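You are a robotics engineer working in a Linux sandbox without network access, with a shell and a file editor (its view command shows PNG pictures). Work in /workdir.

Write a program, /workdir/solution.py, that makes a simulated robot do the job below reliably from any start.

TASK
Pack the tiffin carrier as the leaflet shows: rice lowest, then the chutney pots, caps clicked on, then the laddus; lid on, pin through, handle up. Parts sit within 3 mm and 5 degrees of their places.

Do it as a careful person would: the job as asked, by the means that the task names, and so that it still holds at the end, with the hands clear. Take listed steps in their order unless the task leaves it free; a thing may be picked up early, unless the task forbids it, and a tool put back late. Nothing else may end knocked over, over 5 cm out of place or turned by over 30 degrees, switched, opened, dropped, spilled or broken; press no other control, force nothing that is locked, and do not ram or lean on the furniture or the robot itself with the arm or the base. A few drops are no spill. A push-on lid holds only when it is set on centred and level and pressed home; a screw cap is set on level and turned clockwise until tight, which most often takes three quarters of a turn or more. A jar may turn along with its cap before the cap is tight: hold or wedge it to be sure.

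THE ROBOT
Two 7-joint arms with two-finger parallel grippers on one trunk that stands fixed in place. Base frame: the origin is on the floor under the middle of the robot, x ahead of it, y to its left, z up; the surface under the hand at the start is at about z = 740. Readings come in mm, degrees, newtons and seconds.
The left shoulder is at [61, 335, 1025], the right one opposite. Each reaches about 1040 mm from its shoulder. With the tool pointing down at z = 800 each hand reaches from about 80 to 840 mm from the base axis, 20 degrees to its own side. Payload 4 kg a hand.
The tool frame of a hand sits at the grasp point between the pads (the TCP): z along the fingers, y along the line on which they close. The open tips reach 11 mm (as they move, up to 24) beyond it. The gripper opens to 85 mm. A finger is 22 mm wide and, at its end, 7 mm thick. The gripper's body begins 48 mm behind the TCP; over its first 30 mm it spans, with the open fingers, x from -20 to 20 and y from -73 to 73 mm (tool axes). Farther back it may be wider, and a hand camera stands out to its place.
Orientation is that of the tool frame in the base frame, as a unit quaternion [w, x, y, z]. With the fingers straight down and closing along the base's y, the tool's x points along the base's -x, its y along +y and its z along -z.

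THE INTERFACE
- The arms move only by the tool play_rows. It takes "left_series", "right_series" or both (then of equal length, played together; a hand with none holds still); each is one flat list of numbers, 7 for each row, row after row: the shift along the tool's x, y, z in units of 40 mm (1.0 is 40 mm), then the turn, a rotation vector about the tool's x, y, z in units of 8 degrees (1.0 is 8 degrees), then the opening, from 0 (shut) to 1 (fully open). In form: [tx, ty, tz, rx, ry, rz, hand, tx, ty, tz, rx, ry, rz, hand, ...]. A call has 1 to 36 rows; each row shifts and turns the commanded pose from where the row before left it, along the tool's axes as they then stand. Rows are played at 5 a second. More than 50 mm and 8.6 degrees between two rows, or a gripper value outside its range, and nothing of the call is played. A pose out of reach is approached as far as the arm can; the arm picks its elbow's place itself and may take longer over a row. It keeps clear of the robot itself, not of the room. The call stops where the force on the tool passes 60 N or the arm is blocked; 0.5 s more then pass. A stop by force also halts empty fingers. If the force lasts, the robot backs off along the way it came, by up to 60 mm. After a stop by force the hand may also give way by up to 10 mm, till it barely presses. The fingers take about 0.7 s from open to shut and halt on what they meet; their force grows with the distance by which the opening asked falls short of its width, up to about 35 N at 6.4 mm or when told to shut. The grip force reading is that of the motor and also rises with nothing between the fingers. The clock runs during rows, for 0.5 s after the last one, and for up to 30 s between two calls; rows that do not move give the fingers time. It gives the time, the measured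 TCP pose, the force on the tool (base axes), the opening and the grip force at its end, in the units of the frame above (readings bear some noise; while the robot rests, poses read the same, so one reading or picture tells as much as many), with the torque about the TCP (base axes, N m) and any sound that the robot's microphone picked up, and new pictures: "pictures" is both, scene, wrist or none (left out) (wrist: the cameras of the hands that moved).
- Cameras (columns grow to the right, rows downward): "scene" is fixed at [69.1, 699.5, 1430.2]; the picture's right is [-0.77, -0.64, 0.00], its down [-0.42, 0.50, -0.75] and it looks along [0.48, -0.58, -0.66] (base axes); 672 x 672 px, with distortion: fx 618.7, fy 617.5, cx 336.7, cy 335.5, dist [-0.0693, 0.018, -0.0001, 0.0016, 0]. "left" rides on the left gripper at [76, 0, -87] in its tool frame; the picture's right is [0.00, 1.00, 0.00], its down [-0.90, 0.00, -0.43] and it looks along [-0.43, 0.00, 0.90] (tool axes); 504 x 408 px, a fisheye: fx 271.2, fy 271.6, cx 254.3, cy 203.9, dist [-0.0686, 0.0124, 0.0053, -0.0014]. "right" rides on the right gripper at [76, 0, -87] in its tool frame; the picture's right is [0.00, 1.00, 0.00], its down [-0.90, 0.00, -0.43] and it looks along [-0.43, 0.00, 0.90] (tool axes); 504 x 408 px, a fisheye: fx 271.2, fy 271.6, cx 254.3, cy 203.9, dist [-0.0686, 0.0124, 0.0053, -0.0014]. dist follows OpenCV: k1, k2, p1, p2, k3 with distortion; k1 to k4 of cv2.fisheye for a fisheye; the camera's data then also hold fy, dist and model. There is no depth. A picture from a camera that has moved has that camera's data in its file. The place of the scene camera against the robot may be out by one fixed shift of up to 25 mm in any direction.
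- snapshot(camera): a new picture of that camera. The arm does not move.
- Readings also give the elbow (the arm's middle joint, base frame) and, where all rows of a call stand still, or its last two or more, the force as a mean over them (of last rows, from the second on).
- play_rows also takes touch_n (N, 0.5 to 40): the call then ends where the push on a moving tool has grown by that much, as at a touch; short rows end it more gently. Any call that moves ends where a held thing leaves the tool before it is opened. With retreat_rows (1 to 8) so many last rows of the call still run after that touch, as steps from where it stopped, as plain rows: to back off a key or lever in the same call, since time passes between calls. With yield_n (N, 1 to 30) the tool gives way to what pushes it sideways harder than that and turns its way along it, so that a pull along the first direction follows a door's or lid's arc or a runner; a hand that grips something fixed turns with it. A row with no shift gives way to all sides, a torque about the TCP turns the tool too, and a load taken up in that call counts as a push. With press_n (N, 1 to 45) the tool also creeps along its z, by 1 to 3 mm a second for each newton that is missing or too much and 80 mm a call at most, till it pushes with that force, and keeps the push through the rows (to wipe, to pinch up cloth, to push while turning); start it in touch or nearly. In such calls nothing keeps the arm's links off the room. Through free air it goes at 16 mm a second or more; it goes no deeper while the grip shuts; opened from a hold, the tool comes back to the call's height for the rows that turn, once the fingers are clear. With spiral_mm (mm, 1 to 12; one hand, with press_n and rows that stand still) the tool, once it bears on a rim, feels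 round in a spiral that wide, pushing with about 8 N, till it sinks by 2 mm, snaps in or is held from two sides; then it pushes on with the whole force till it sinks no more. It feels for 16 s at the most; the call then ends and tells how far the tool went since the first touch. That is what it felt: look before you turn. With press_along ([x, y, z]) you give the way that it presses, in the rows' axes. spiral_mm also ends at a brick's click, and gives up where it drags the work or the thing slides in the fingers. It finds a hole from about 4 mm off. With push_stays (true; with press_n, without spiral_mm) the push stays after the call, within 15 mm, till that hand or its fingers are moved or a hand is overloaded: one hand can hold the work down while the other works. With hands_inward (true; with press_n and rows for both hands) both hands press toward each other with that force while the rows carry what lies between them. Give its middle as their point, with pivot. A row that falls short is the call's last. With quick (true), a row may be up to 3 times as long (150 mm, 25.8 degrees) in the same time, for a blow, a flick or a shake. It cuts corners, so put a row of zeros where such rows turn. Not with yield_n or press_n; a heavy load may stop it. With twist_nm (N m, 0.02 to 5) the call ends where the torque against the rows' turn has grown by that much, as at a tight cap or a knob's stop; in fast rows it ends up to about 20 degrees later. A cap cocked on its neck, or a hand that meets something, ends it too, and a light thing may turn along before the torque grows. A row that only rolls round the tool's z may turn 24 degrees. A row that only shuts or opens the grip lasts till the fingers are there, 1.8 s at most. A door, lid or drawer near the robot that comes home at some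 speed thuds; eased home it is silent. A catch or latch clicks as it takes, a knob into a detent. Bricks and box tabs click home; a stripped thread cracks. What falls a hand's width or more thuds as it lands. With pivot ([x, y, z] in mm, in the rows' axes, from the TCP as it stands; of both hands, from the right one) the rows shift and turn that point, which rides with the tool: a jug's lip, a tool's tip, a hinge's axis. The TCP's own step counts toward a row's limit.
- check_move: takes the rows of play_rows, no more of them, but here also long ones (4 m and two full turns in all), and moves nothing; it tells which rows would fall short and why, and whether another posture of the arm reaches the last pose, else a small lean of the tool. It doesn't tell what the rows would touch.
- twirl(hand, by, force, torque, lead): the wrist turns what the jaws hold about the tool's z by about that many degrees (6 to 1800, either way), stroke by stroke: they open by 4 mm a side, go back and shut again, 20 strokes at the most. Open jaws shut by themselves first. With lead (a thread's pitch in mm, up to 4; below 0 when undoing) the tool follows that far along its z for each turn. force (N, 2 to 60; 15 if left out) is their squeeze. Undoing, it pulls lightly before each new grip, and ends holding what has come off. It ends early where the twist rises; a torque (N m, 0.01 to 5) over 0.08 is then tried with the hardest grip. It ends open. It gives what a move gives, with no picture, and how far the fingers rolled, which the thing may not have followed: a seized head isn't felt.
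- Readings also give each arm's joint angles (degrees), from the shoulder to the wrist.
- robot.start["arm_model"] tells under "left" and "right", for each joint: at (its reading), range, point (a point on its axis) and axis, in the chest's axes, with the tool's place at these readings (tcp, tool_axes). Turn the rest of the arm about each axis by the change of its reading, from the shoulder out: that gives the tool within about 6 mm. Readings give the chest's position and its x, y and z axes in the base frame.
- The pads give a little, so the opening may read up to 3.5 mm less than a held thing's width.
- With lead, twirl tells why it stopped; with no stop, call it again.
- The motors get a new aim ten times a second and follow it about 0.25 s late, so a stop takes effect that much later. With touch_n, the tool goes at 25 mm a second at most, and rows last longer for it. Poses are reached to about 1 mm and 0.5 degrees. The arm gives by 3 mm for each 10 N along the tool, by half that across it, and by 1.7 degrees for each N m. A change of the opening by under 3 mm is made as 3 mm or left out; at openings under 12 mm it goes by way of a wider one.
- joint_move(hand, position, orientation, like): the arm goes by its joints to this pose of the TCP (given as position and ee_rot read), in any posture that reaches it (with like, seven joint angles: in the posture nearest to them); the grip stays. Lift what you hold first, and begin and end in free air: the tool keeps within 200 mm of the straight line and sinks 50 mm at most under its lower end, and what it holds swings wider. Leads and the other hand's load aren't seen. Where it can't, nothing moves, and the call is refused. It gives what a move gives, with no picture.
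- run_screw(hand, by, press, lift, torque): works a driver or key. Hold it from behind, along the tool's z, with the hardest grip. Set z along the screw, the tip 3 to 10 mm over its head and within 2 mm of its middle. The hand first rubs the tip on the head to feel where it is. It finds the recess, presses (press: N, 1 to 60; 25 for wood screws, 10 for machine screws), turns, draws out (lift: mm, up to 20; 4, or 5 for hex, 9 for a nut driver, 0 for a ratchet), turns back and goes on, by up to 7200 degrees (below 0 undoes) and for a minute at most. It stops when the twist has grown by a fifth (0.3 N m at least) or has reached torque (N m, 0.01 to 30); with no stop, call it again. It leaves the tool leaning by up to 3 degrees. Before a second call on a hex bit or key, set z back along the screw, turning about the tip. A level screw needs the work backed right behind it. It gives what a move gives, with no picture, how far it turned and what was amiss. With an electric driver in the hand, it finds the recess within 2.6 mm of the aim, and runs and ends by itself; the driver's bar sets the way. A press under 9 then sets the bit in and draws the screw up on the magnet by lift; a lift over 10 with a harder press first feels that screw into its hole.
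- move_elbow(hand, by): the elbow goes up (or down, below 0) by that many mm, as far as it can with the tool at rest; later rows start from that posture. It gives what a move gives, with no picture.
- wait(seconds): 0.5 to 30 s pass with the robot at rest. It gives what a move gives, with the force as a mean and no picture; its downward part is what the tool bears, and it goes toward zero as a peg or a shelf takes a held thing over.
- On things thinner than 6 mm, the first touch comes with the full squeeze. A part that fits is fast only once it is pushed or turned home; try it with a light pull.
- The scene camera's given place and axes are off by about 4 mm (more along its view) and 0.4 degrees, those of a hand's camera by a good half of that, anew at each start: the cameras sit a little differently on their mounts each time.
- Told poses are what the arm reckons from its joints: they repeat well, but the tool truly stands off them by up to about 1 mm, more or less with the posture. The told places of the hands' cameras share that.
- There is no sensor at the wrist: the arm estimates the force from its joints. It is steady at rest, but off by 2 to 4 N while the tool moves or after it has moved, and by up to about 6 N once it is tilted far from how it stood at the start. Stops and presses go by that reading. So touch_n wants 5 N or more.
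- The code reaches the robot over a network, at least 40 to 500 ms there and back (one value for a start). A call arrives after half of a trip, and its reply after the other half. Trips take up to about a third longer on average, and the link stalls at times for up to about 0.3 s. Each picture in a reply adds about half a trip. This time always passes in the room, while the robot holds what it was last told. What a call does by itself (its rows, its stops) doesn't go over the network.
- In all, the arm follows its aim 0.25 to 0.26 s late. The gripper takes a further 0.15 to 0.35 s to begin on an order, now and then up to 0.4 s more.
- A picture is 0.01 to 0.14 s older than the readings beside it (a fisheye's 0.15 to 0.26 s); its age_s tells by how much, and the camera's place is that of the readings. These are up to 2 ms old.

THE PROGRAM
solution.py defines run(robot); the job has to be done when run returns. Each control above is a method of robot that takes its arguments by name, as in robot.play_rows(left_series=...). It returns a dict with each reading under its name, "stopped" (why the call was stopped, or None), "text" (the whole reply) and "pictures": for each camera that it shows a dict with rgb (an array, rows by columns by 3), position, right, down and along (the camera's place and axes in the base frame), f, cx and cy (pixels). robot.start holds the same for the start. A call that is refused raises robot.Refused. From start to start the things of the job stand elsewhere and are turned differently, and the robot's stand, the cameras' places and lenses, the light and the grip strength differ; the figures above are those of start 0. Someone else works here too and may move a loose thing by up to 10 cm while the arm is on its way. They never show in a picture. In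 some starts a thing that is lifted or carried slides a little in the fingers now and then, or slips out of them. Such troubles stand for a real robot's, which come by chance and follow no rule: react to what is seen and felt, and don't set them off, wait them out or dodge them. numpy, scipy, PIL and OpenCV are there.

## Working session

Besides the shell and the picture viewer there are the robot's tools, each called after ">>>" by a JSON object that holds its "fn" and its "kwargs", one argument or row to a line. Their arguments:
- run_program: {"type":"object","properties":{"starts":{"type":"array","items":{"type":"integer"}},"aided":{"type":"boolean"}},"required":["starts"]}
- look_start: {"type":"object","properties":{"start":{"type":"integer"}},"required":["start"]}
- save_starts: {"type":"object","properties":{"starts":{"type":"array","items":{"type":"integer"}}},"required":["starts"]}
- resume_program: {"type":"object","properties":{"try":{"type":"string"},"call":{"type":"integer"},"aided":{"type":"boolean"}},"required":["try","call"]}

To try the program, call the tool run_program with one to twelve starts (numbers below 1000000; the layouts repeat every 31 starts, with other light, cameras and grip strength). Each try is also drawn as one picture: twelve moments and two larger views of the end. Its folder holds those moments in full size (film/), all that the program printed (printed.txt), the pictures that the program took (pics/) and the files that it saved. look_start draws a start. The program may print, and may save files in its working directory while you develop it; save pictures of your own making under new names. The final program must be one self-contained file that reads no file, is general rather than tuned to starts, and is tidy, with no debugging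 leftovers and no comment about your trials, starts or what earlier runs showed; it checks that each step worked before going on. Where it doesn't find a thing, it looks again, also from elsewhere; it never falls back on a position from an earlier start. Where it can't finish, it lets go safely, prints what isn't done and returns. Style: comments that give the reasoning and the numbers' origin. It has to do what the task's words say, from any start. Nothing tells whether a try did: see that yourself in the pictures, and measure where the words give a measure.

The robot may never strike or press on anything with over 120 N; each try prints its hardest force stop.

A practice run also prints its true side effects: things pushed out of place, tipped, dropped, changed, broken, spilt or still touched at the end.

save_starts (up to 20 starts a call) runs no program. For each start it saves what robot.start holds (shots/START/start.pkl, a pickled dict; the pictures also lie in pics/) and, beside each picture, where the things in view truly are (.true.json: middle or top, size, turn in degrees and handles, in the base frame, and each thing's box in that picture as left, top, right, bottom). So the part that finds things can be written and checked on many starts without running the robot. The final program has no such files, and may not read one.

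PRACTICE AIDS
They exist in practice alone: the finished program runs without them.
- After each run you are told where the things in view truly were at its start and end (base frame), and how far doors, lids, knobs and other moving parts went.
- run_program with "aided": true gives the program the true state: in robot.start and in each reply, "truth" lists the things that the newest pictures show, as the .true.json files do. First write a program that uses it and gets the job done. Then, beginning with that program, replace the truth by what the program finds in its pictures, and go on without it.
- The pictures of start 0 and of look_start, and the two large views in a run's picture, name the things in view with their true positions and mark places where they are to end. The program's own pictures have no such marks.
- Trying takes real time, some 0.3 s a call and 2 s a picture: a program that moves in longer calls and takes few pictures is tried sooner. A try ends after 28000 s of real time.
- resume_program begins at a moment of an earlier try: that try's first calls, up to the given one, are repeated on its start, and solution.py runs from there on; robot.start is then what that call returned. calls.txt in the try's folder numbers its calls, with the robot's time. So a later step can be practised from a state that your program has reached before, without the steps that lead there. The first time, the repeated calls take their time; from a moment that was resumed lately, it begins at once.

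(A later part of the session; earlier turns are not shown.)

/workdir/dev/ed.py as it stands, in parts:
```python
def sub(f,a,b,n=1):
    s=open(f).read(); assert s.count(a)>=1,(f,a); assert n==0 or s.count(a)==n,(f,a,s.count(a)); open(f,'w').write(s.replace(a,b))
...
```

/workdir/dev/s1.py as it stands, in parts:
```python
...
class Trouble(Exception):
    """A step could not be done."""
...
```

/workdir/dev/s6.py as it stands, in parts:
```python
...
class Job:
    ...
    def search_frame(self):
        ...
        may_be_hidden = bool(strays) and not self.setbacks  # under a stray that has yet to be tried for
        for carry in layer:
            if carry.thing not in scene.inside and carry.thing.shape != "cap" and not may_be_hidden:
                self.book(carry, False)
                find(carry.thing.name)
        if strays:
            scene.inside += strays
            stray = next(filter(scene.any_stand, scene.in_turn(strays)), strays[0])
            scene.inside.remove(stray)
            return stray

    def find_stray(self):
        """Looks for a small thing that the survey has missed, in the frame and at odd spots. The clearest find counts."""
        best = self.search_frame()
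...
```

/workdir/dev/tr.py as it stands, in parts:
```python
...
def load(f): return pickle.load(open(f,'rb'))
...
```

View /workdir/runs/069_start25/film.png

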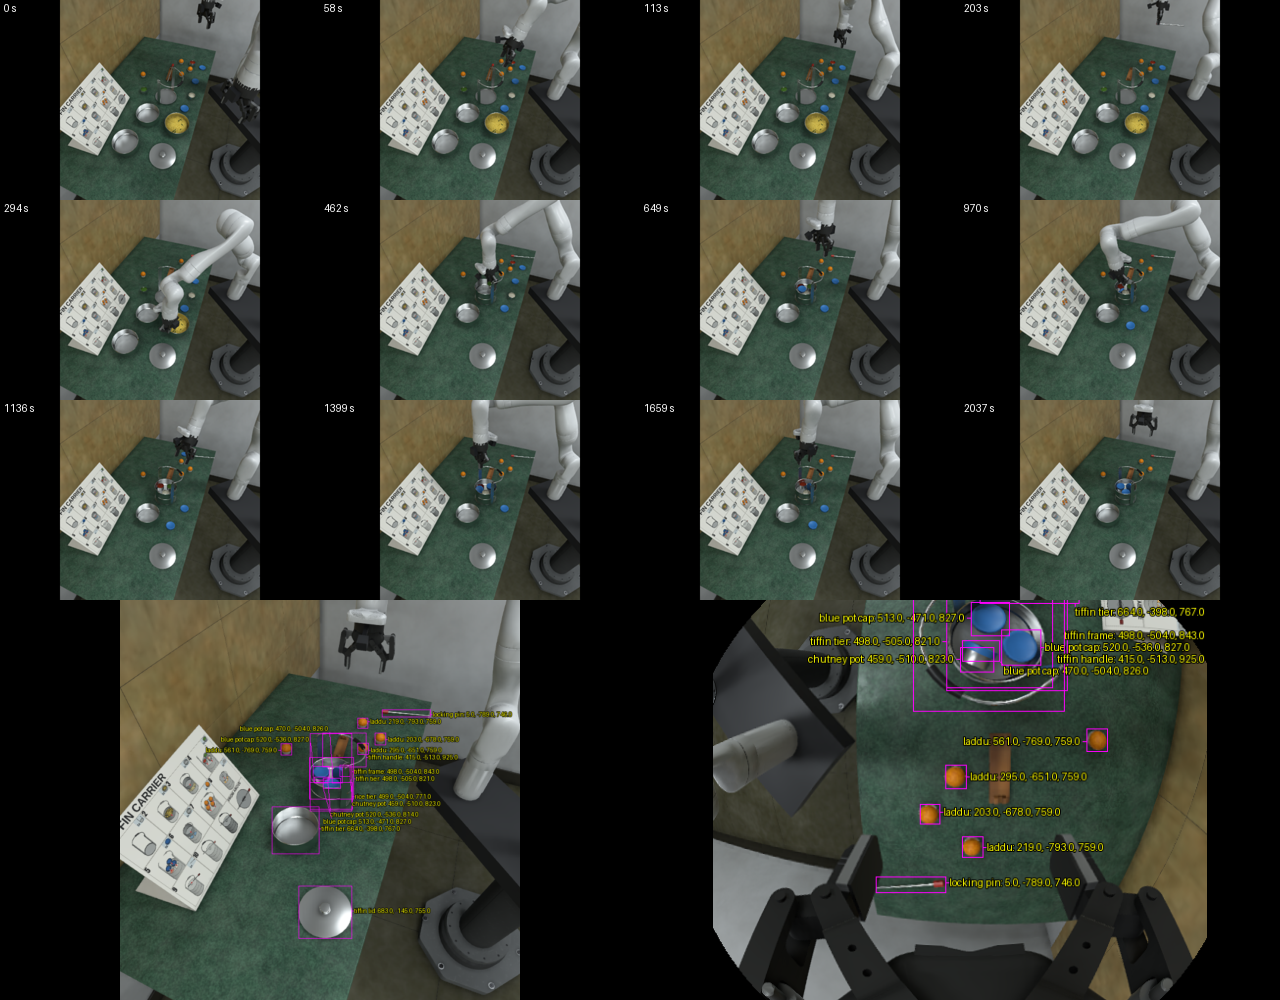

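```bash
cd /workdir/dev; grep -n -E "tilt79|tilt[0-9][0-9]|take|DROP|TROUBLE|drag|nudge" ../runs/069_start25/dev.txt | cut -c1-170 | awk -F'[#\ ]' '$2>380' | head -70
```

```text
206:#387   examine cap [ 168. -856.] 3 Fallen s0.56 tilt=180 z6 e[ 0.2 -0.5  0.5] tilt180
228:#422 nudge red pot t=1144
240:#433 take cap  right [ 134.7 -888.6] lean6  t=1174 real=1156
265:#464 take cap  right [ 566.4 -288. ] lean15  t=1248 real=1237
272:#481 DROP cap
273:#481 TROUBLE ['run', 'run', '_st', 'step'] h280 at[ 537.7 -486.3] dropped
285:#512   examine cap [ 497.5 -504.2] 4 Fallen s0.38 tilt=34 z102 e[ 1.1  3.  19.6] tilt47
286:#512 take cap 33.56511906226706 right [ 538.1 -512. ] lean0  t=1360 real=1371
287:#520 drag cap t=1410
288:#524 TROUBLE ['run', 'run', 'run', 'take_stock'] h278 at[ 505.1 -505.5] the cap can't be stood upright as it lies
300:#555   examine cap [ 497.1 -504.1] 4 Fallen s0.51 tilt=43 z80 e[-0.7 -0.1 -2. ] tilt45
302:#555 take cap 42.91603048328846 right [ 510.3 -524.1] lean13  t=1503 real=1520
306:#568   look load e[ 2.8  0.2 -2.6] tilt49 w52.4 slid0.0
307:#572   look load e[ 2.5 -0.2 -2.5] tilt49 w52.4 slid0.0
312:#592   fit cap h280 s0.15 d[0. 0. 0.] e[-9.6 -3.5  0.5] tilt79 FAIL
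313:#592   fit cap h280 s0.15 d[0. 0. 0.] e[-9.6 -3.5  0.5] tilt79 FAIL
315:#592   fit cap h280 s0.11 d[0. 0. 0.] e[-9.6 -3.5  0.5] tilt79 FAIL
316:#592   fit cap h280 s0.11 d[0. 0. 0.] e[-9.6 -3.5  0.5] tilt79 FAIL
318:#592   fit cap h280 s0.19 d[0. 0. 0.] e[-9.6 -3.5  0.5] tilt79 FAIL
319:#592   fit cap h280 s0.19 d[0. 0. 0.] e[-9.6 -3.5  0.5] tilt79 FAIL
321:#592   fit cap h280 s0.20 d[0. 0. 0.] e[-9.6 -3.5  0.5] tilt79 FAIL
322:#592   fit cap h280 s0.20 d[0. 0. 0.] e[-9.6 -3.5  0.5] tilt79 FAIL
327:#592 take red pot 8.881486173033238 right [ 496.3 -547.4] lean9  t=1632 real=1671
337:#628   fit cap h281 s0.16 d[0. 0. 0.] e[-10.6  -5.9   0.5] tilt79 FAIL
338:#628   fit cap h281 s0.16 d[0. 0. 0.] e[-10.6  -5.9   0.5] tilt79 FAIL
340:#628   fit cap h280 s0.13 d[0. 0. 0.] e[-10.6  -5.9   0.5] tilt79 FAIL
341:#628   fit cap h280 s0.13 d[0. 0. 0.] e[-10.6  -5.9   0.5] tilt79 FAIL
343:#628   fit cap h279 s0.17 d[0. 0. 0.] e[-10.6  -5.9   0.5] tilt79 FAIL
344:#628   fit cap h279 s0.17 d[0. 0. 0.] e[-10.6  -5.9   0.5] tilt79 FAIL
346:#628   fit cap h280 s0.24 d[0. 0. 0.] e[-10.6  -5.9   0.5] tilt79 FAIL
347:#628   fit cap h280 s0.24 d[0. 0. 0.] e[-10.6  -5.9   0.5] tilt79 FAIL
355:#630   fit cap h279 s0.17 d[0. 0. 0.] e[-10.3  -6.    0.5] tilt79 FAIL
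356:#630   fit cap h279 s0.17 d[0. 0. 0.] e[-10.3  -6.    0.5] tilt79 FAIL
360:#630 nudge white pot t=1756
366:#643   fit cap h280 s0.15 d[0. 0. 0.] e[-10.3  -5.7   0.5] tilt79 FAIL
367:#643   fit cap h280 s0.15 d[0. 0. 0.] e[-10.3  -5.7   0.5] tilt79 FAIL
371:#643 take red pot  right [ 462.  -731.3] lean15  t=1788 real=1812
387:#666   fit cap h280 s0.16 d[0. 0. 0.] e[-10.3  -5.8   0.5] tilt79 FAIL
388:#666   fit cap h280 s0.16 d[0. 0. 0.] e[-10.3  -5.8   0.5] tilt79 FAIL
394:#666 take cap  right [ 552.4 -285.7] lean15  t=1846 real=1865
413:#698   fit cap h280 s0.15 d[0. 0. 0.] e[-11.7  -5.5   0.5] tilt79 FAIL
414:#698   fit cap h280 s0.21 d[0. 0. 0.] e[-11.7  -5.5   0.5] tilt79 FAIL
420:#698 nudge cap t=1920
426:#709   fit cap h280 s0.17 d[0. 0. 0.] e[-11.7  -5.3   0.5] tilt79 FAIL
427:#709   fit cap h280 s0.17 d[0. 0. 0.] e[-11.7  -5.3   0.5] tilt79 FAIL
433:#709 take cap  right [ 429.1 -365. ] lean15  t=1950 real=1993
452:#740   fit cap h280 s0.16 d[0. 0. 0.] e[-11.3  -5.9   0.5] tilt79 FAIL
453:#740   fit cap h280 s0.19 d[0. 0. 0.] e[-11.3  -5.9   0.5] tilt79 FAIL
459:#740 TROUBLE ['<module>', 'run', 'run', 'run'] h280 at[ 457.4 -508.5] enoughawk: warning: escape sequence `\ ' treated as plain ` '
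```

```bash
cd /workdir/dev; for s in 14 8; do echo == $s; grep -E "examine.*Fallen|take|DROP|TROUBLE|drag|nudge|close w" ../runs/069_start$s/dev.txt | cut -c1-170 | awk '/DROP/{f=1} f' | head -48; done
```

```text
== 14
#226 DROP cap
#226 TROUBLE ['run', 'run', '_st', 'step'] h280 at[479.8 102.2] dropped
#267   examine cap [525.8 110.9] 4 Fallen s0.40 tilt=159 z95 e[-2.2 -2.8 13. ] tilt45
#269 take cap 158.85855662471033 right [484.8 112.2] lean3  t=787 real=873
#278 TROUBLE ['_t', 'reach', 'h', 'close'] h111 at[494.1 115.3] the fingers missed the cap
#322   examine cap [525.4 111.4] 4 Fallen s0.52 tilt=61 z85 e[-1.   1.3  0.4] tilt62
#324 take cap 61.3439863477657 right [485.  117.3] lean18  t=937 real=989
#335   close w10.8 f21.4 off[0.8 0.  0.1]
#357   examine cap [ 567. -331.] 3 Fallen s0.54 tilt=180 z6 e[ 0.  -1.1  0.5] tilt180
#393   examine red pot [525.3 110.9] 4 Fallen s0.56 tilt=10 z76 e[ 0.3 -2.8  2. ]
#395 take red pot 10.04406059749742 right [532.3 152.2] lean0  t=1179 real=1293
#405 TROUBLE ['_t', 'reach', 'h', 'close'] h110 at[532.6 143.5] the fingers missed the red pot
#447   examine red pot [525.4 110.8] 4 Fallen s0.53 tilt=14 z77 e[ 2.6 -0.6  3.4]
#447 take red pot 14.107945164425853 left [534.6 154.4] lean23  t=1303 real=1535
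#458   close w43.2 f2.3 off[ 6.3  0.  16.2]
#462 TROUBLE ['set_aside', 'h', 'leave', 'h'] h280 at[565.2 350.8] the red pot has left the hand
#503   examine red pot [525.2 110.8] 4 Fallen s0.56 tilt=6 z73 e[-0.2 -0.3 -0.6]
#503   examine green pot [525.2 110.8] 4 Fallen s0.52 tilt=171 z74 e[-2.2 -0.5  0.2]
#503 take red pot 5.825731344564952 left [532.8 154.7] lean15  t=1471 real=1915
#511 drag red pot t=1522
#516 TROUBLE ['run', 'run', 'run', 'take_stock'] h274 at[524.2 106.8] the red pot can't be stood upright as it lies
#558   examine green pot [525.5 111.2] 4 Fallen s0.61 tilt=14 z74 e[-0.5 -2.4  0. ]
#558   examine red pot [525.5 111.2] 4 Fallen s0.49 tilt=8 z72 e[-1.   0.4 -2.1]
#558 take green pot 14.041140262129016 left [525.5 114.6] lean9  t=1631 real=2105
#568   close w45.2 f17.3 off[ 0.  0. -0.]
#596   examine green pot [525.5 111. ] 4 Fallen s0.51 tilt=172 z73 e[-1.1 -0.3 -1.4]
#598 take green pot 171.51479782759043 right [567.9 102.7] lean18  t=1809 real=2268
#609   close w45.2 f21.1 off[0.3 0.  0. ]
#640 nudge white pot t=1924
#654 take green pot  right [ 545.3 -456.1] lean15  t=1969 real=2398
#664   close w45.6 f17.2 off[-0.9  0.  -0.1]
#679 take red pot  left [569.2 343.5] lean0  t=2038 real=2463
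#689   close w45.6 f17.2 off[0. 0. 0.]
#702 take red pot  right [546. 341.] lean22  t=2110 real=2523
#712   close w45.2 f17.4 off[ 0.7  0.  -0.4]
#713 TROUBLE ['step', 'take', '_t', 'reach'] h191 at[543.6 315.3] the right arm was stopped in row 12 (right hand): the held thing left the tool
#714 TROUBLE ['<module>', 'run', 'run', 'run'] h191 at[543.6 315.4] time
== 8
#318 DROP cap
#318 TROUBLE ['run', 'run', '_st', 'step'] h280 at[575.4  97.6] dropped
#361   examine cap [568.6  63.7] 4 Fallen s0.62 tilt=174 z97 e[1.3 0.7 2.8]
#363 take cap 174.3886706772442 right [576.3  91.7] lean4  t=1079 real=1023
#373   close w53.2 f23.3 off[ 0.   0.  -0.5]
#403 take cap  left [ 546.2 -204.6] lean6  t=1188 real=1103
#414   close w52.4 f23.1 off[ 0.6  0.  -0.8]
#420 DROP cap
#420 TROUBLE ['run', 'run', '_st', 'step'] h280 at[537.2  30.7] dropped
#461   examine cap [568.3  63.9] 4 Fallen s0.39 tilt=134 z102 e[ 0.  -0.9 20.6] tilt44
#461 take cap 134.2585443944542 left [538.   38.1] lean0  t=1332 real=1262
#469 drag cap t=1383
#472 TROUBLE ['run', 'run', 'run', 'take_stock'] h277 at[540.8  66.4] the cap can't be stood upright as it lies
#512   examine cap [568.3  63.6] 4 Fallen s0.39 tilt=138 z99 e[-0.5 -0.4 18.2] tilt44
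#512   examine red pot [568.3  63.6] 4 Fallen s0.54 tilt=17 z76 e[1.7 4.5 2.4]
#512   examine white pot [568.3  63.6] 4 Fallen s0.39 tilt=154 z79 e[-2.1  2.8  5.1]
#514 take red pot 17.48508410919848 right [550.7  99.5] lean5  t=1536 real=1488
#524   close w45.2 f17.9 off[-0.1  0.   0.5]
#553   examine white pot [568.3  63.6] 4 Fallen s0.34 tilt=21 z79 e[-20.1  10.3   5.1]
#553   examine cap [568.3  63.6] 4 Fallen s0.41 tilt=135 z100 e[ 0.1 -1.2 19. ] tilt44
#555 take white pot 20.97896383464252 right [543.9  37.3] lean0  t=1689 real=1789
#564 drag white pot t=1711
#568 TROUBLE ['run', 'run', 'run', 'take_stock'] h279 at[570.8  66.9] the white pot can't be stood upright as it lies
#610   examine white pot [568.8  64.2] 4 Fallen s0.32 tilt=7 z78 e[1.4 1.  3.9]
#610   examine cap [568.8  64.2] 4 Fallen s0.46 tilt=175 z64 e[-0.5  0.7 -1. ]
#648 take white pot 7.182014406531252 left [577.4  23. ] lean1  t=2012 real=2093
#659   close w46.0 f18.0 off[0.4 0.  8.9]
#688   examine cap [568.6  63.5] 4 Fallen s0.48 tilt=175 z65 e[-0.4  0.1  0.4]
#688 take cap 175.12414932336532 left [532.6  47.1] lean12  t=2141 real=2343
#699   close w53.2 f23.3 off[ 0.4  0.  -0.3]
#726 nudge green pot t=2278
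#739 take red pot  right [ 548.1 -203.4] lean10  t=2317 real=2477
#749   close w45.2 f17.8 off[0.5 0.  0.2]
#750 TROUBLE ['step', 'take', '_t', 'reach'] h96 at[ 574.8 -142.1] the right arm was stopped in row 8 (right hand): the held thing left the tool
#751 TROUBLE ['<module>', 'run', 'run', 'run'] h96 at[ 574.8 -142. ] time
```

```bash
cd /workdir/dev; cat > p49.py <<'EOF'
from ed import *
sub('s6.py', '''            scene.inside.remove(stray)
            return stray
''', '''            scene.inside.remove(stray)
            return stray
        if any(carry.thing.shape == "cap" and carry.thing not in scene.inside for carry in layer):
            raise Trouble("a capped pot has been knocked out of its place")
''')
EOF
python3 p49.py; bash mk2.sh s1.py s2.py s3.py s4.py s5.py s6.py && python3 lint.py; cp ../solution.py final_p49.py; grep -n "def holds" -A22 s4.py
```

```text
undefined set()
unused {'_'}
self attrs set()
lines 2527 long []
291:    def holds(self, thing, place, view):
292-        """Where, in frame axes, a view from above shows a thing that is to stand near the place; or None."""
293-        thing.pose = self.pose @ standing(place, 180)
294-        if not (thing.in_view(view, 0.6) and thing.recheck(view)):
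295-            return None
296-        if thing.shape == "lid" and view.sample(view.shares["orange"], thing.pose.out(polar(40, range(360)))).mean() > 0.2:
297-            return None  # the open tier's rim is like the lid's, but the laddus show in it
298-        # Shade and mirror images at the tier's wall shift the outlines by up to 1 mm along the radius.
299-        scale = {"pot": 0.97, "cap": 0.98, "laddu": 1.015}.get(thing.shape, 1)
300-        return self.pose.into(thing.pose.p) * (scale, scale, 1)
301-
302-    def spots_inside(self):
303-        """Where a small thing may rest in the top tier: on its floor, or on what is packed in it."""
304-        floor = FLOOR + PITCH * (self.stacked - 1) + TIER_FLOOR
305-        spots = np.vstack([level_grid((-56, -56), (56, 56), 4, floor + z).reshape(-1, 3) for z in range(0, 33, 8)])
306-        return self.pose.out(spots[np.linalg.norm(flat(spots), axis=1) < 58])
307-
308-    def find_handle(self, view):
309-        """Swinging the handle may have dragged the carrier, so its angle is taken from where the lid shows."""
310-        pose, strength = fit_outline(self.rim, None, self.pose, [view], shifts(12, X, Y))
311-        if strength > self.sure:
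312-            angles = np.arange(FOLDED, RAISED + 10)
313-            strengths = [evidence(handle_outline(a), None, pose, [view], grain=1)[0][0] for a in angles]
```

>>> {"fn": "run_program", "kwargs": {
  "starts": [1961,1993,2025,2057,2089,2121]
}}

```text
start 1961: the program ran to its end; ended at 2033 s after 755 calls; force stops 0; side effects: none; picture: runs/070_start1961/film.png
truly, at the start (base frame, mm): tiffin frame middle [585.0, 89.0, 843.0], turned -87.0 degrees; rice tier middle [466.0, 272.0, 767.0], turned -99.0 degrees; tiffin tier middle [642.0, 276.0, 767.0], turned -83.0 degrees; tiffin tier middle [648.0, 473.0, 767.0], turned -87.0 degrees; chutney pot middle [838.0, 30.0, 755.0], turned -115.0 degrees; chutney pot middle [492.0, -232.0, 755.0], turned -6.0 degrees; chutney pot middle [756.0, -94.0, 755.0], turned -162.0 degrees; laddu middle [739.0, 68.0, 759.0], turned 102.0 degrees; laddu middle [599.0, -332.0, 759.0], turned 140.0 degrees; laddu middle [432.0, -42.0, 759.0], turned 80.0 degrees; laddu middle [470.0, -374.0, 759.0], turned 94.0 degrees; tiffin lid middle [468.0, 487.0, 755.0], turned -83.0 degrees; locking pin middle [447.0, -207.0, 746.0], turned 91.0 degrees; blue pot cap middle [553.0, -71.0, 745.0], turned 158.0 degrees; blue pot cap middle [446.0, 69.0, 745.0], turned -104.0 degrees; blue pot cap middle [685.0, -299.0, 745.0], turned -96.0 degrees
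truly, at the end (base frame, mm): tiffin frame middle [557.0, 80.0, 843.0], turned -67.0 degrees; tiffin tier middle [557.0, 80.0, 870.0], turned -61.0 degrees; tiffin tier middle [557.0, 80.0, 820.0], turned -89.0 degrees; tiffin lid middle [556.0, 79.0, 908.0], turned -84.0 degrees; locking pin middle [557.0, 80.0, 927.0], turned -67.0 degrees
the cap is no longer where it was

start 1993: the program ran to its end; ended at 1818 s after 723 calls; force stops 0; side effects: none; picture: runs/070_start1993/film.png
truly, at the start (base frame, mm): tiffin frame middle [596.0, 58.0, 843.0], turned 87.0 degrees; rice tier middle [454.0, 295.0, 767.0], turned 41.0 degrees; tiffin tier middle [682.0, 288.0, 767.0], turned -86.0 degrees; tiffin tier middle [669.0, 470.0, 767.0], turned -101.0 degrees; chutney pot middle [439.0, -108.0, 755.0], turned -165.0 degrees; chutney pot middle [758.0, 61.0, 755.0], turned 157.0 degrees; chutney pot middle [430.0, -368.0, 755.0], turned -113.0 degrees; laddu middle [750.0, -71.0, 759.0], turned 29.0 degrees; laddu middle [457.0, -178.0, 759.0], turned -15.0 degrees; laddu middle [539.0, -292.0, 759.0], turned 89.0 degrees; laddu middle [658.0, -298.0, 759.0], turned 146.0 degrees; tiffin lid middle [479.0, 517.0, 755.0], turned 83.0 degrees; locking pin middle [833.0, -163.0, 746.0], turned -105.0 degrees; blue pot cap middle [800.0, -302.0, 745.0], turned 13.0 degrees; blue pot cap middle [439.0, 49.0, 745.0], turned 103.0 degrees; blue pot cap middle [440.0, -282.0, 745.0], turned 133.0 degrees
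truly, at the end (base frame, mm): tiffin frame middle [595.0, 5.0, 843.0], turned -72.0 degrees; rice tier middle [595.0, 6.0, 770.0], turned -19.0 degrees; tiffin lid middle [596.0, 5.0, 908.0], turned 89.0 degrees; locking pin middle [595.0, 6.0, 927.0], turned -72.0 degrees
the white pot is no longer where it was

start 2025: the program ran to its end; ended at 1803 s after 676 calls; force stops 0; side effects: none; picture: runs/070_start2025/film.png
truly, at the start (base frame, mm): tiffin frame middle [489.0, -414.0, 843.0], turned -134.0 degrees; rice tier middle [560.0, -253.0, 767.0], turned -138.0 degrees; tiffin tier middle [717.0, -372.0, 767.0], turned -133.0 degrees; tiffin tier middle [849.0, -227.0, 767.0], turned -130.0 degrees; chutney pot middle [380.0, -650.0, 755.0], turned -13.0 degrees; chutney pot middle [292.0, -418.0, 755.0], turned -48.0 degrees; chutney pot middle [460.0, -597.0, 755.0], turned -34.0 degrees; laddu middle [630.0, -497.0, 759.0], turned 35.0 degrees; laddu middle [376.0, -358.0, 759.0], turned 167.0 degrees; laddu middle [279.0, -600.0, 759.0], turned -54.0 degrees; laddu middle [208.0, -534.0, 759.0], turned 101.0 degrees; tiffin lid middle [702.0, -129.0, 755.0], turned -131.0 degrees; locking pin middle [552.0, -804.0, 750.0], turned 129.0 degrees; blue pot cap middle [393.0, -521.0, 745.0], turned 132.0 degrees; blue pot cap middle [280.0, -789.0, 745.0], turned -145.0 degrees; blue pot cap middle [191.0, -663.0, 745.0], turned 16.0 degrees
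truly, at the end (base frame, mm): tiffin frame middle [508.0, -431.0, 843.0], turned 116.0 degrees; rice tier middle [508.0, -431.0, 770.0], turned -144.0 degrees; tiffin tier middle [509.0, -430.0, 820.0], turned -150.0 degrees; tiffin tier middle [509.0, -432.0, 870.0], turned 135.0 degrees; tiffin lid middle [508.0, -432.0, 908.0], turned -165.0 degrees; locking pin middle [509.0, -432.0, 927.0], turned 117.0 degrees; blue pot cap middle [511.0, -394.0, 827.0], turned 122.0 degrees; tiffin handle middle [510.0, -430.0, 1025.0], turned to 1.4 degrees (shut -100.0, open 0.0); pin rest middle [497.0, -746.0, 752.0], turned -110.0 degrees
truly, parts that move: tiffin handle turns from -100 (shut) to 0 (open) degrees: 1.4 at the start, 1.4 to 1.4 on the way, 1.4 at the end

start 2057: the program ran to its end; ended at 1519 s after 562 calls; force stops 0; side effects: none; picture: runs/070_start2057/film.png
truly, at the start (base frame, mm): tiffin frame middle [586.0, 74.0, 843.0], turned 121.0 degrees; rice tier middle [457.0, 286.0, 767.0], turned -91.0 degrees; tiffin tier middle [628.0, 297.0, 767.0], turned -91.0 degrees; tiffin tier middle [705.0, 488.0, 767.0], turned -72.0 degrees; chutney pot middle [533.0, -271.0, 755.0], turned 173.0 degrees; chutney pot middle [420.0, 28.0, 755.0], turned -75.0 degrees; chutney pot middle [478.0, -186.0, 755.0], turned 61.0 degrees; laddu middle [770.0, 178.0, 759.0], turned -27.0 degrees; laddu middle [652.0, -277.0, 759.0], turned 73.0 degrees; laddu middle [586.0, -108.0, 759.0], turned -43.0 degrees; laddu middle [572.0, -424.0, 759.0], turned -50.0 degrees; tiffin lid middle [505.0, 495.0, 755.0], turned -99.0 degrees; locking pin middle [735.0, -15.0, 746.0], turned -87.0 degrees; blue pot cap middle [489.0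, -91.0, 745.0], turned -81.0 degrees; blue pot cap middle [447.0, -292.0, 745.0], turned 173.0 degrees; blue pot cap middle [488.0, -414.0, 745.0], turned 65.0 degrees
truly, at the end (base frame, mm): tiffin frame middle [572.0, 65.0, 843.0], turned -69.0 degrees; tiffin lid middle [572.0, 65.0, 908.0], turned -101.0 degrees; locking pin middle [572.0, 65.0, 927.0], turned -69.0 degrees
truly, parts that move: tiffin handle turns from -100 (shut) to 0 (open) degrees: -100 at the start, -100 to 1 on the way, 1 at the end

start 2089: the program ran to its end; ended at 2069 s after 760 calls; force stops 0; side effects: none; picture: runs/070_start2089/film.png
truly, at the start (base frame, mm): tiffin frame middle [637.0, 45.0, 843.0], turned -102.0 degrees; rice tier middle [527.0, 244.0, 767.0], turned -89.0 degrees; tiffin tier middle [689.0, 246.0, 767.0], turned -86.0 degrees; tiffin tier middle [695.0, 427.0, 767.0], turned -89.0 degrees; chutney pot middle [490.0, -101.0, 755.0], turned 116.0 degrees; chutney pot middle [585.0, -124.0, 755.0], turned 82.0 degrees; chutney pot middle [832.0, -103.0, 755.0], turned 99.0 degrees; laddu middle [488.0, -23.0, 759.0], turned 166.0 degrees; laddu middle [651.0, -350.0, 759.0], turned 168.0 degrees; laddu middle [721.0, -86.0, 759.0], turned -101.0 degrees; laddu middle [741.0, -362.0, 759.0], turned 88.0 degrees; tiffin lid middle [504.0, 435.0, 755.0], turned 46.0 degrees; locking pin middle [637.0, -273.0, 746.0], turned -17.0 degrees; blue pot cap middle [487.0, -182.0, 745.0], turned 163.0 degrees; blue pot cap middle [484.0, -288.0, 745.0], turned 41.0 degrees; blue pot cap middle [494.0, -399.0, 745.0], turned -71.0 degrees
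truly, at the end (base frame, mm): tiffin frame middle [602.0, 20.0, 843.0], turned -72.0 degrees; rice tier middle [602.0, 20.0, 770.0], turned -113.0 degrees; tiffin tier middle [602.0, 20.0, 870.0], turned -84.0 degrees; tiffin tier middle [602.0, 20.0, 820.0], turned -92.0 degrees; tiffin lid middle [602.0, 20.0, 908.0], turned 52.0 degrees; locking pin middle [601.0, 20.0, 927.0], turned -72.0 degrees
the right arm was stopped in row 10 (right hand): the held thing left the tool
the right arm was stopped in row 6 (right hand): the held thing left the tool

start 2121: the program ran to its end; ended at 1690 s after 674 calls; force stops 0; side effects: none; picture: runs/070_start2121/film.png
truly, at the start (base frame, mm): tiffin frame middle [568.0, -50.0, 843.0], turned -90.0 degrees; rice tier middle [441.0, 138.0, 767.0], turned 41.0 degrees; tiffin tier middle [633.0, 146.0, 767.0], turned -86.0 degrees; tiffin tier middle [649.0, 322.0, 767.0], turned -84.0 degrees; chutney pot middle [555.0, -266.0, 755.0], turned 95.0 degrees; chutney pot middle [456.0, -443.0, 755.0], turned 40.0 degrees; chutney pot middle [451.0, -205.0, 755.0], turned -137.0 degrees; laddu middle [579.0, -175.0, 759.0], turned 115.0 degrees; laddu middle [682.0, -141.0, 759.0], turned 143.0 degrees; laddu middle [723.0, -70.0, 759.0], turned -177.0 degrees; laddu middle [472.0, -305.0, 759.0], turned 56.0 degrees; tiffin lid middle [454.0, 402.0, 755.0], turned 36.0 degrees; locking pin middle [887.0, -222.0, 754.0], turned 143.0 degrees; blue pot cap middle [834.0, -210.0, 745.0], turned 150.0 degrees; blue pot cap middle [785.0, -429.0, 745.0], turned 115.0 degrees; blue pot cap middle [596.0, -401.0, 745.0], turned -143.0 degrees
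truly, at the end (base frame, mm): tiffin frame middle [556.0, -39.0, 843.0], turned -81.0 degrees; rice tier middle [558.0, -38.0, 770.0], turned 7.0 degrees; tiffin tier middle [556.0, -40.0, 820.0], turned -84.0 degrees; tiffin tier middle [556.0, -39.0, 870.0], turned -82.0 degrees; tiffin lid middle [556.0, -39.0, 908.0], turned 33.0 degrees; locking pin middle [555.0, -40.0, 927.0], turned -81.0 degrees
```

```bash
cd /workdir/dev; cat ends.py; python3 ends.py 070; ls /workdir/v | tail -5; cat inner.py | head -50
```

```text
import sys,glob,re,numpy as np,cv2
rows=[]
for run in sorted(glob.glob(f'/workdir/runs/{sys.argv[1]}_start*')):
    fs=sorted((f for f in glob.glob(run+'/pics/*.png') if 'scene' not in f),key=lambda f:int(re.findall(r'(\d+)_[a-z]+\.png',f)[0]))
    a=cv2.imread(fs[-1])[20:380,72:432]; film=cv2.imread(run+'/film.png'); b=cv2.resize(film[600:1000,120:520],(360,360))
    a=a.copy(); cv2.putText(a,run.split('start')[-1],(5,20),0,0.7,(0,0,255),2); rows.append(np.vstack([a,b]))
m=np.hstack(rows); cv2.imwrite('/workdir/v/m.png',cv2.resize(m,None,fx=0.75,fy=0.75,interpolation=cv2.INTER_AREA))
b.png
c.png
e.png
m.png
m1.png
# independent check of caps and laddus from the last overview pictures of unaided runs
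import json,glob,re,sys,numpy as np,cv2
from scipy.ndimage import map_coordinates,gaussian_filter
from scipy.optimize import minimize
END={'939':(595,6,-72),'972':(571,66,-69),'1004':(582,34,-83),'1037':(522,108,-76),'1070':(509,50,-69),'1102':(510,110,-66),
     '1135':(513,-11,-70),'1167':(512,126,-72),'1199':(629,-39,-86),'1232':(567,49,-81),'1264':(569,51,-82),'1296':(494,-503,97)}
try: END.update(json.load(open('end_more.json')))
except FileNotFoundError: pass
def proj(j,P):
    c=(P-j['position'])@np.array([j['right'],j['down'],j['along']]).T
    r=np.hypot(c[...,0],c[...,1]); t=np.arctan2(r,c[...,2]); k=j['dist']; td=t*(1+k[0]*t**2+k[1]*t**4+k[2]*t**6+k[3]*t**8)
    s=td/np.maximum(r,1e-9); return j['cx']+j['f']*c[...,0]*s,j['cy']+j['fy']*c[...,1]*s
S=0.5;N=361
def ortho(im,j,c,yaw,z):
    a=np.radians(yaw); g=(np.arange(N)-N//2)*S; x,y=np.meshgrid(g,-g)
    P=np.dstack([c[0]+x*np.cos(a)-y*np.sin(a),c[1]+x*np.sin(a)+y*np.cos(a),0*x+z]); u,v=proj(j,P)
    return cv2.remap(im,u.astype('f4'),v.astype('f4'),cv2.INTER_CUBIC)
def mask(o,what):
    b,g,r=(o.astype('f4')+4).transpose(2,0,1)
    return (b/g>1.3)&(b/r>1.8) if what=='cap' else (r/g>1.35)&(g/b>1.7)
def circle(G,p0,r,span):
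    th=np.radians(np.arange(0,360,3)); gy,gx=G; best=None
    for dx in np.arange(-span,span+.1,.25):
        for dy in np.arange(-span,span+.1,.25):
            u=N//2+(p0[0]+dx+r*np.cos(th))/S; v=N//2-(p0[1]+dy+r*np.sin(th))/S
            e=np.sqrt(np.abs(map_coordinates(gx,[v,u],order=1)*np.cos(th)-map_coordinates(gy,[v,u],order=1)*np.sin(th))).mean()
            if best is None or e>best[0]: best=(e,p0[0]+dx,p0[1]+dy)
    return np.array(best[1:])
def concentric(L,r0,r1):
    th=np.radians(np.arange(0,360,3))[:,None]; r=np.arange(r0,r1,.5)[None]
    def cost(c):
        p=map_coordinates(L,[N//2-(c[1]+r*np.sin(th))/S,N//2+(c[0]+r*np.cos(th))/S],order=1)
        d=np.diff(p,axis=1); d/=np.linalg.norm(d,axis=1,keepdims=True)+.02
        return -(d.mean(0)**2).sum()
    g=min(((a,b) for a in np.arange(-7,7.1,1) for b in np.arange(-7,7.1,1)),key=cost)
    return minimize(cost,g,method='Nelder-Mead',options=dict(initial_simplex=np.add(g,[(0,0),(.5,0),(0,.5)]))).x
tiles=[]
for d in sum((sorted(glob.glob(f'/workdir/runs/{n}_*')) for n in sys.argv[1:]),[]):
    st=d.split('start')[-1]; x,y,yaw=END[d.split('/')[-1] if d.split('/')[-1] in END else st]; out=st.ljust(5); col=[]
    fs=sorted((f for f in glob.glob(d+'/pics/*.json') if 'scene' not in f),key=lambda f:-int(re.findall(r'(\d+)_[a-z]+\.json',f)[0]))
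    for what,z,zr,r,rad,slots in (('cap',832,847,36.5,26.5,(90,210,330)),('laddu',871,897,40,19.5,(45,135,225,315))):
        for f in fs:
            j=json.load(open(f)); p=j['position']
            if p[2]<1116 or np.hypot(p[0]-x,p[1]-y)>22 or j['along'][2]>-0.95: continue
            im=cv2.imread(f[:-4]+'png')
            if np.median(im[300:330,200:300].astype(int)@(-1,2,-1))<-99: continue
            o=ortho(im,j,(x,y),yaw,z); m=mask(o,what)
            P=[r*np.array([np.cos(np.radians(s)),np.sin(np.radians(s))]) for s in slots]
            if all(m[int(N//2-q[1]/S)-14:int(N//2-q[1]/S)+14,int(N//2+q[0]/S)-14:int(N//2+q[0]/S)+14].mean()>0.6 for q in P): break
        else: out+=f' {what}: none'; col.append(np.zeros((N,N,3),'u1')); continue
```

View /workdir/v/m.png

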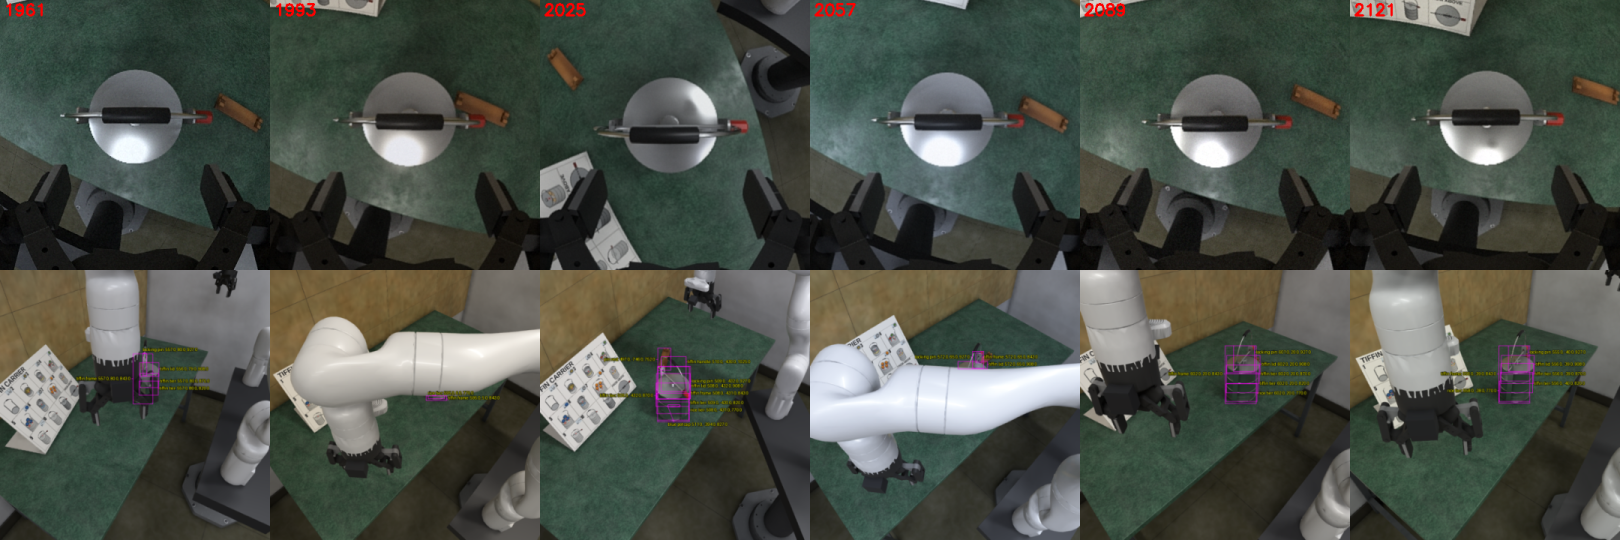

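```bash
cd /workdir/dev; sed -n 50,80p inner.py; cat end_more.json 2>/dev/null | head -c 600
```

```text
        else: out+=f' {what}: none'; col.append(np.zeros((N,N,3),'u1')); continue
        R=ortho(im,j,(x,y),yaw,zr-48).mean(2); c=concentric(gaussian_filter(np.log(R+10),1),*((58,66) if what=='cap' else (55,66)))
        b_,g_,r_=o.astype('f4').transpose(2,0,1); G=np.gradient(gaussian_filter((b_-r_) if what=='cap' else (r_-b_),2)); e=[circle(G,c+q,rad,6)-c-q for q in P]
        out+=f" | {what}s pic{f.split('/')[-1][:-5]:>10} "+' '.join(f'{np.hypot(*v):.1f}' for v in e)
        o=np.ascontiguousarray(o)
        for q in P: cv2.circle(o,tuple(int(16*v) for v in (N//2+(c+q)[0]/S,N//2-(c+q)[1]/S)),int(16*rad/S),(255,255,255),1,cv2.LINE_AA,4)
        cv2.putText(o,st,(5,22),0,0.8,(0,0,255),2); col.append(o)
    print(out); tiles.append(np.vstack(col))
while len(tiles)%6: tiles.append(0*tiles[0])
m=np.vstack([np.hstack(tiles[i:i+6]) for i in range(0,len(tiles),6)]); cv2.imwrite('/workdir/v/m.png',cv2.resize(m,None,fx=.75,fy=.75,interpolation=cv2.INTER_AREA))
{"037_start14": [527.0, 111.0, -74.0], "037_start16": [511.0, 51.0, -70.0], "037_start17": [478.0, 94.0, -57.0], "037_start21": [629.0, -40.0, -86.0], "037_start25": [496.0, -505.0, 96.0], "037_start29": [467.0, 99.0, -53.0]}
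```

```bash
cd /workdir/dev; python3 - <<'EOF'
import json
d=json.load(open('end_more.json'))
d.update({'1961':(557,80,-67),'1993':(595,5,-72),'2025':(508,-431,116),'2057':(572,65,-69),'2089':(602,20,-72),'2121':(556,-39,-81)})
json.dump(d,open('end_more.json','w'))
EOF
python3 inner.py 070
```

```text
1961  | caps pic  511_left 1.0 2.0 1.2 | laddus pic 688_right 1.5 0.9 1.6 1.0
1993  | caps pic 504_right 0.5 0.2 2.2 | laddus pic 694_right 1.2 1.3 0.5 0.6
2025  | caps pic 439_right 0.4 0.8 1.0 | laddus pic 635_right 0.7 0.6 1.5 0.7
2057  | caps pic  399_left 0.4 2.0 1.1 | laddus pic  535_left 0.4 0.6 1.2 0.9
2089  | caps pic  556_left 1.8 0.2 1.6 | laddus pic 708_right 1.3 1.2 1.1 1.1
2121  | caps pic 484_right 1.3 2.2 1.3 | laddus pic 656_right 1.1 1.3 0.6 0.8
```

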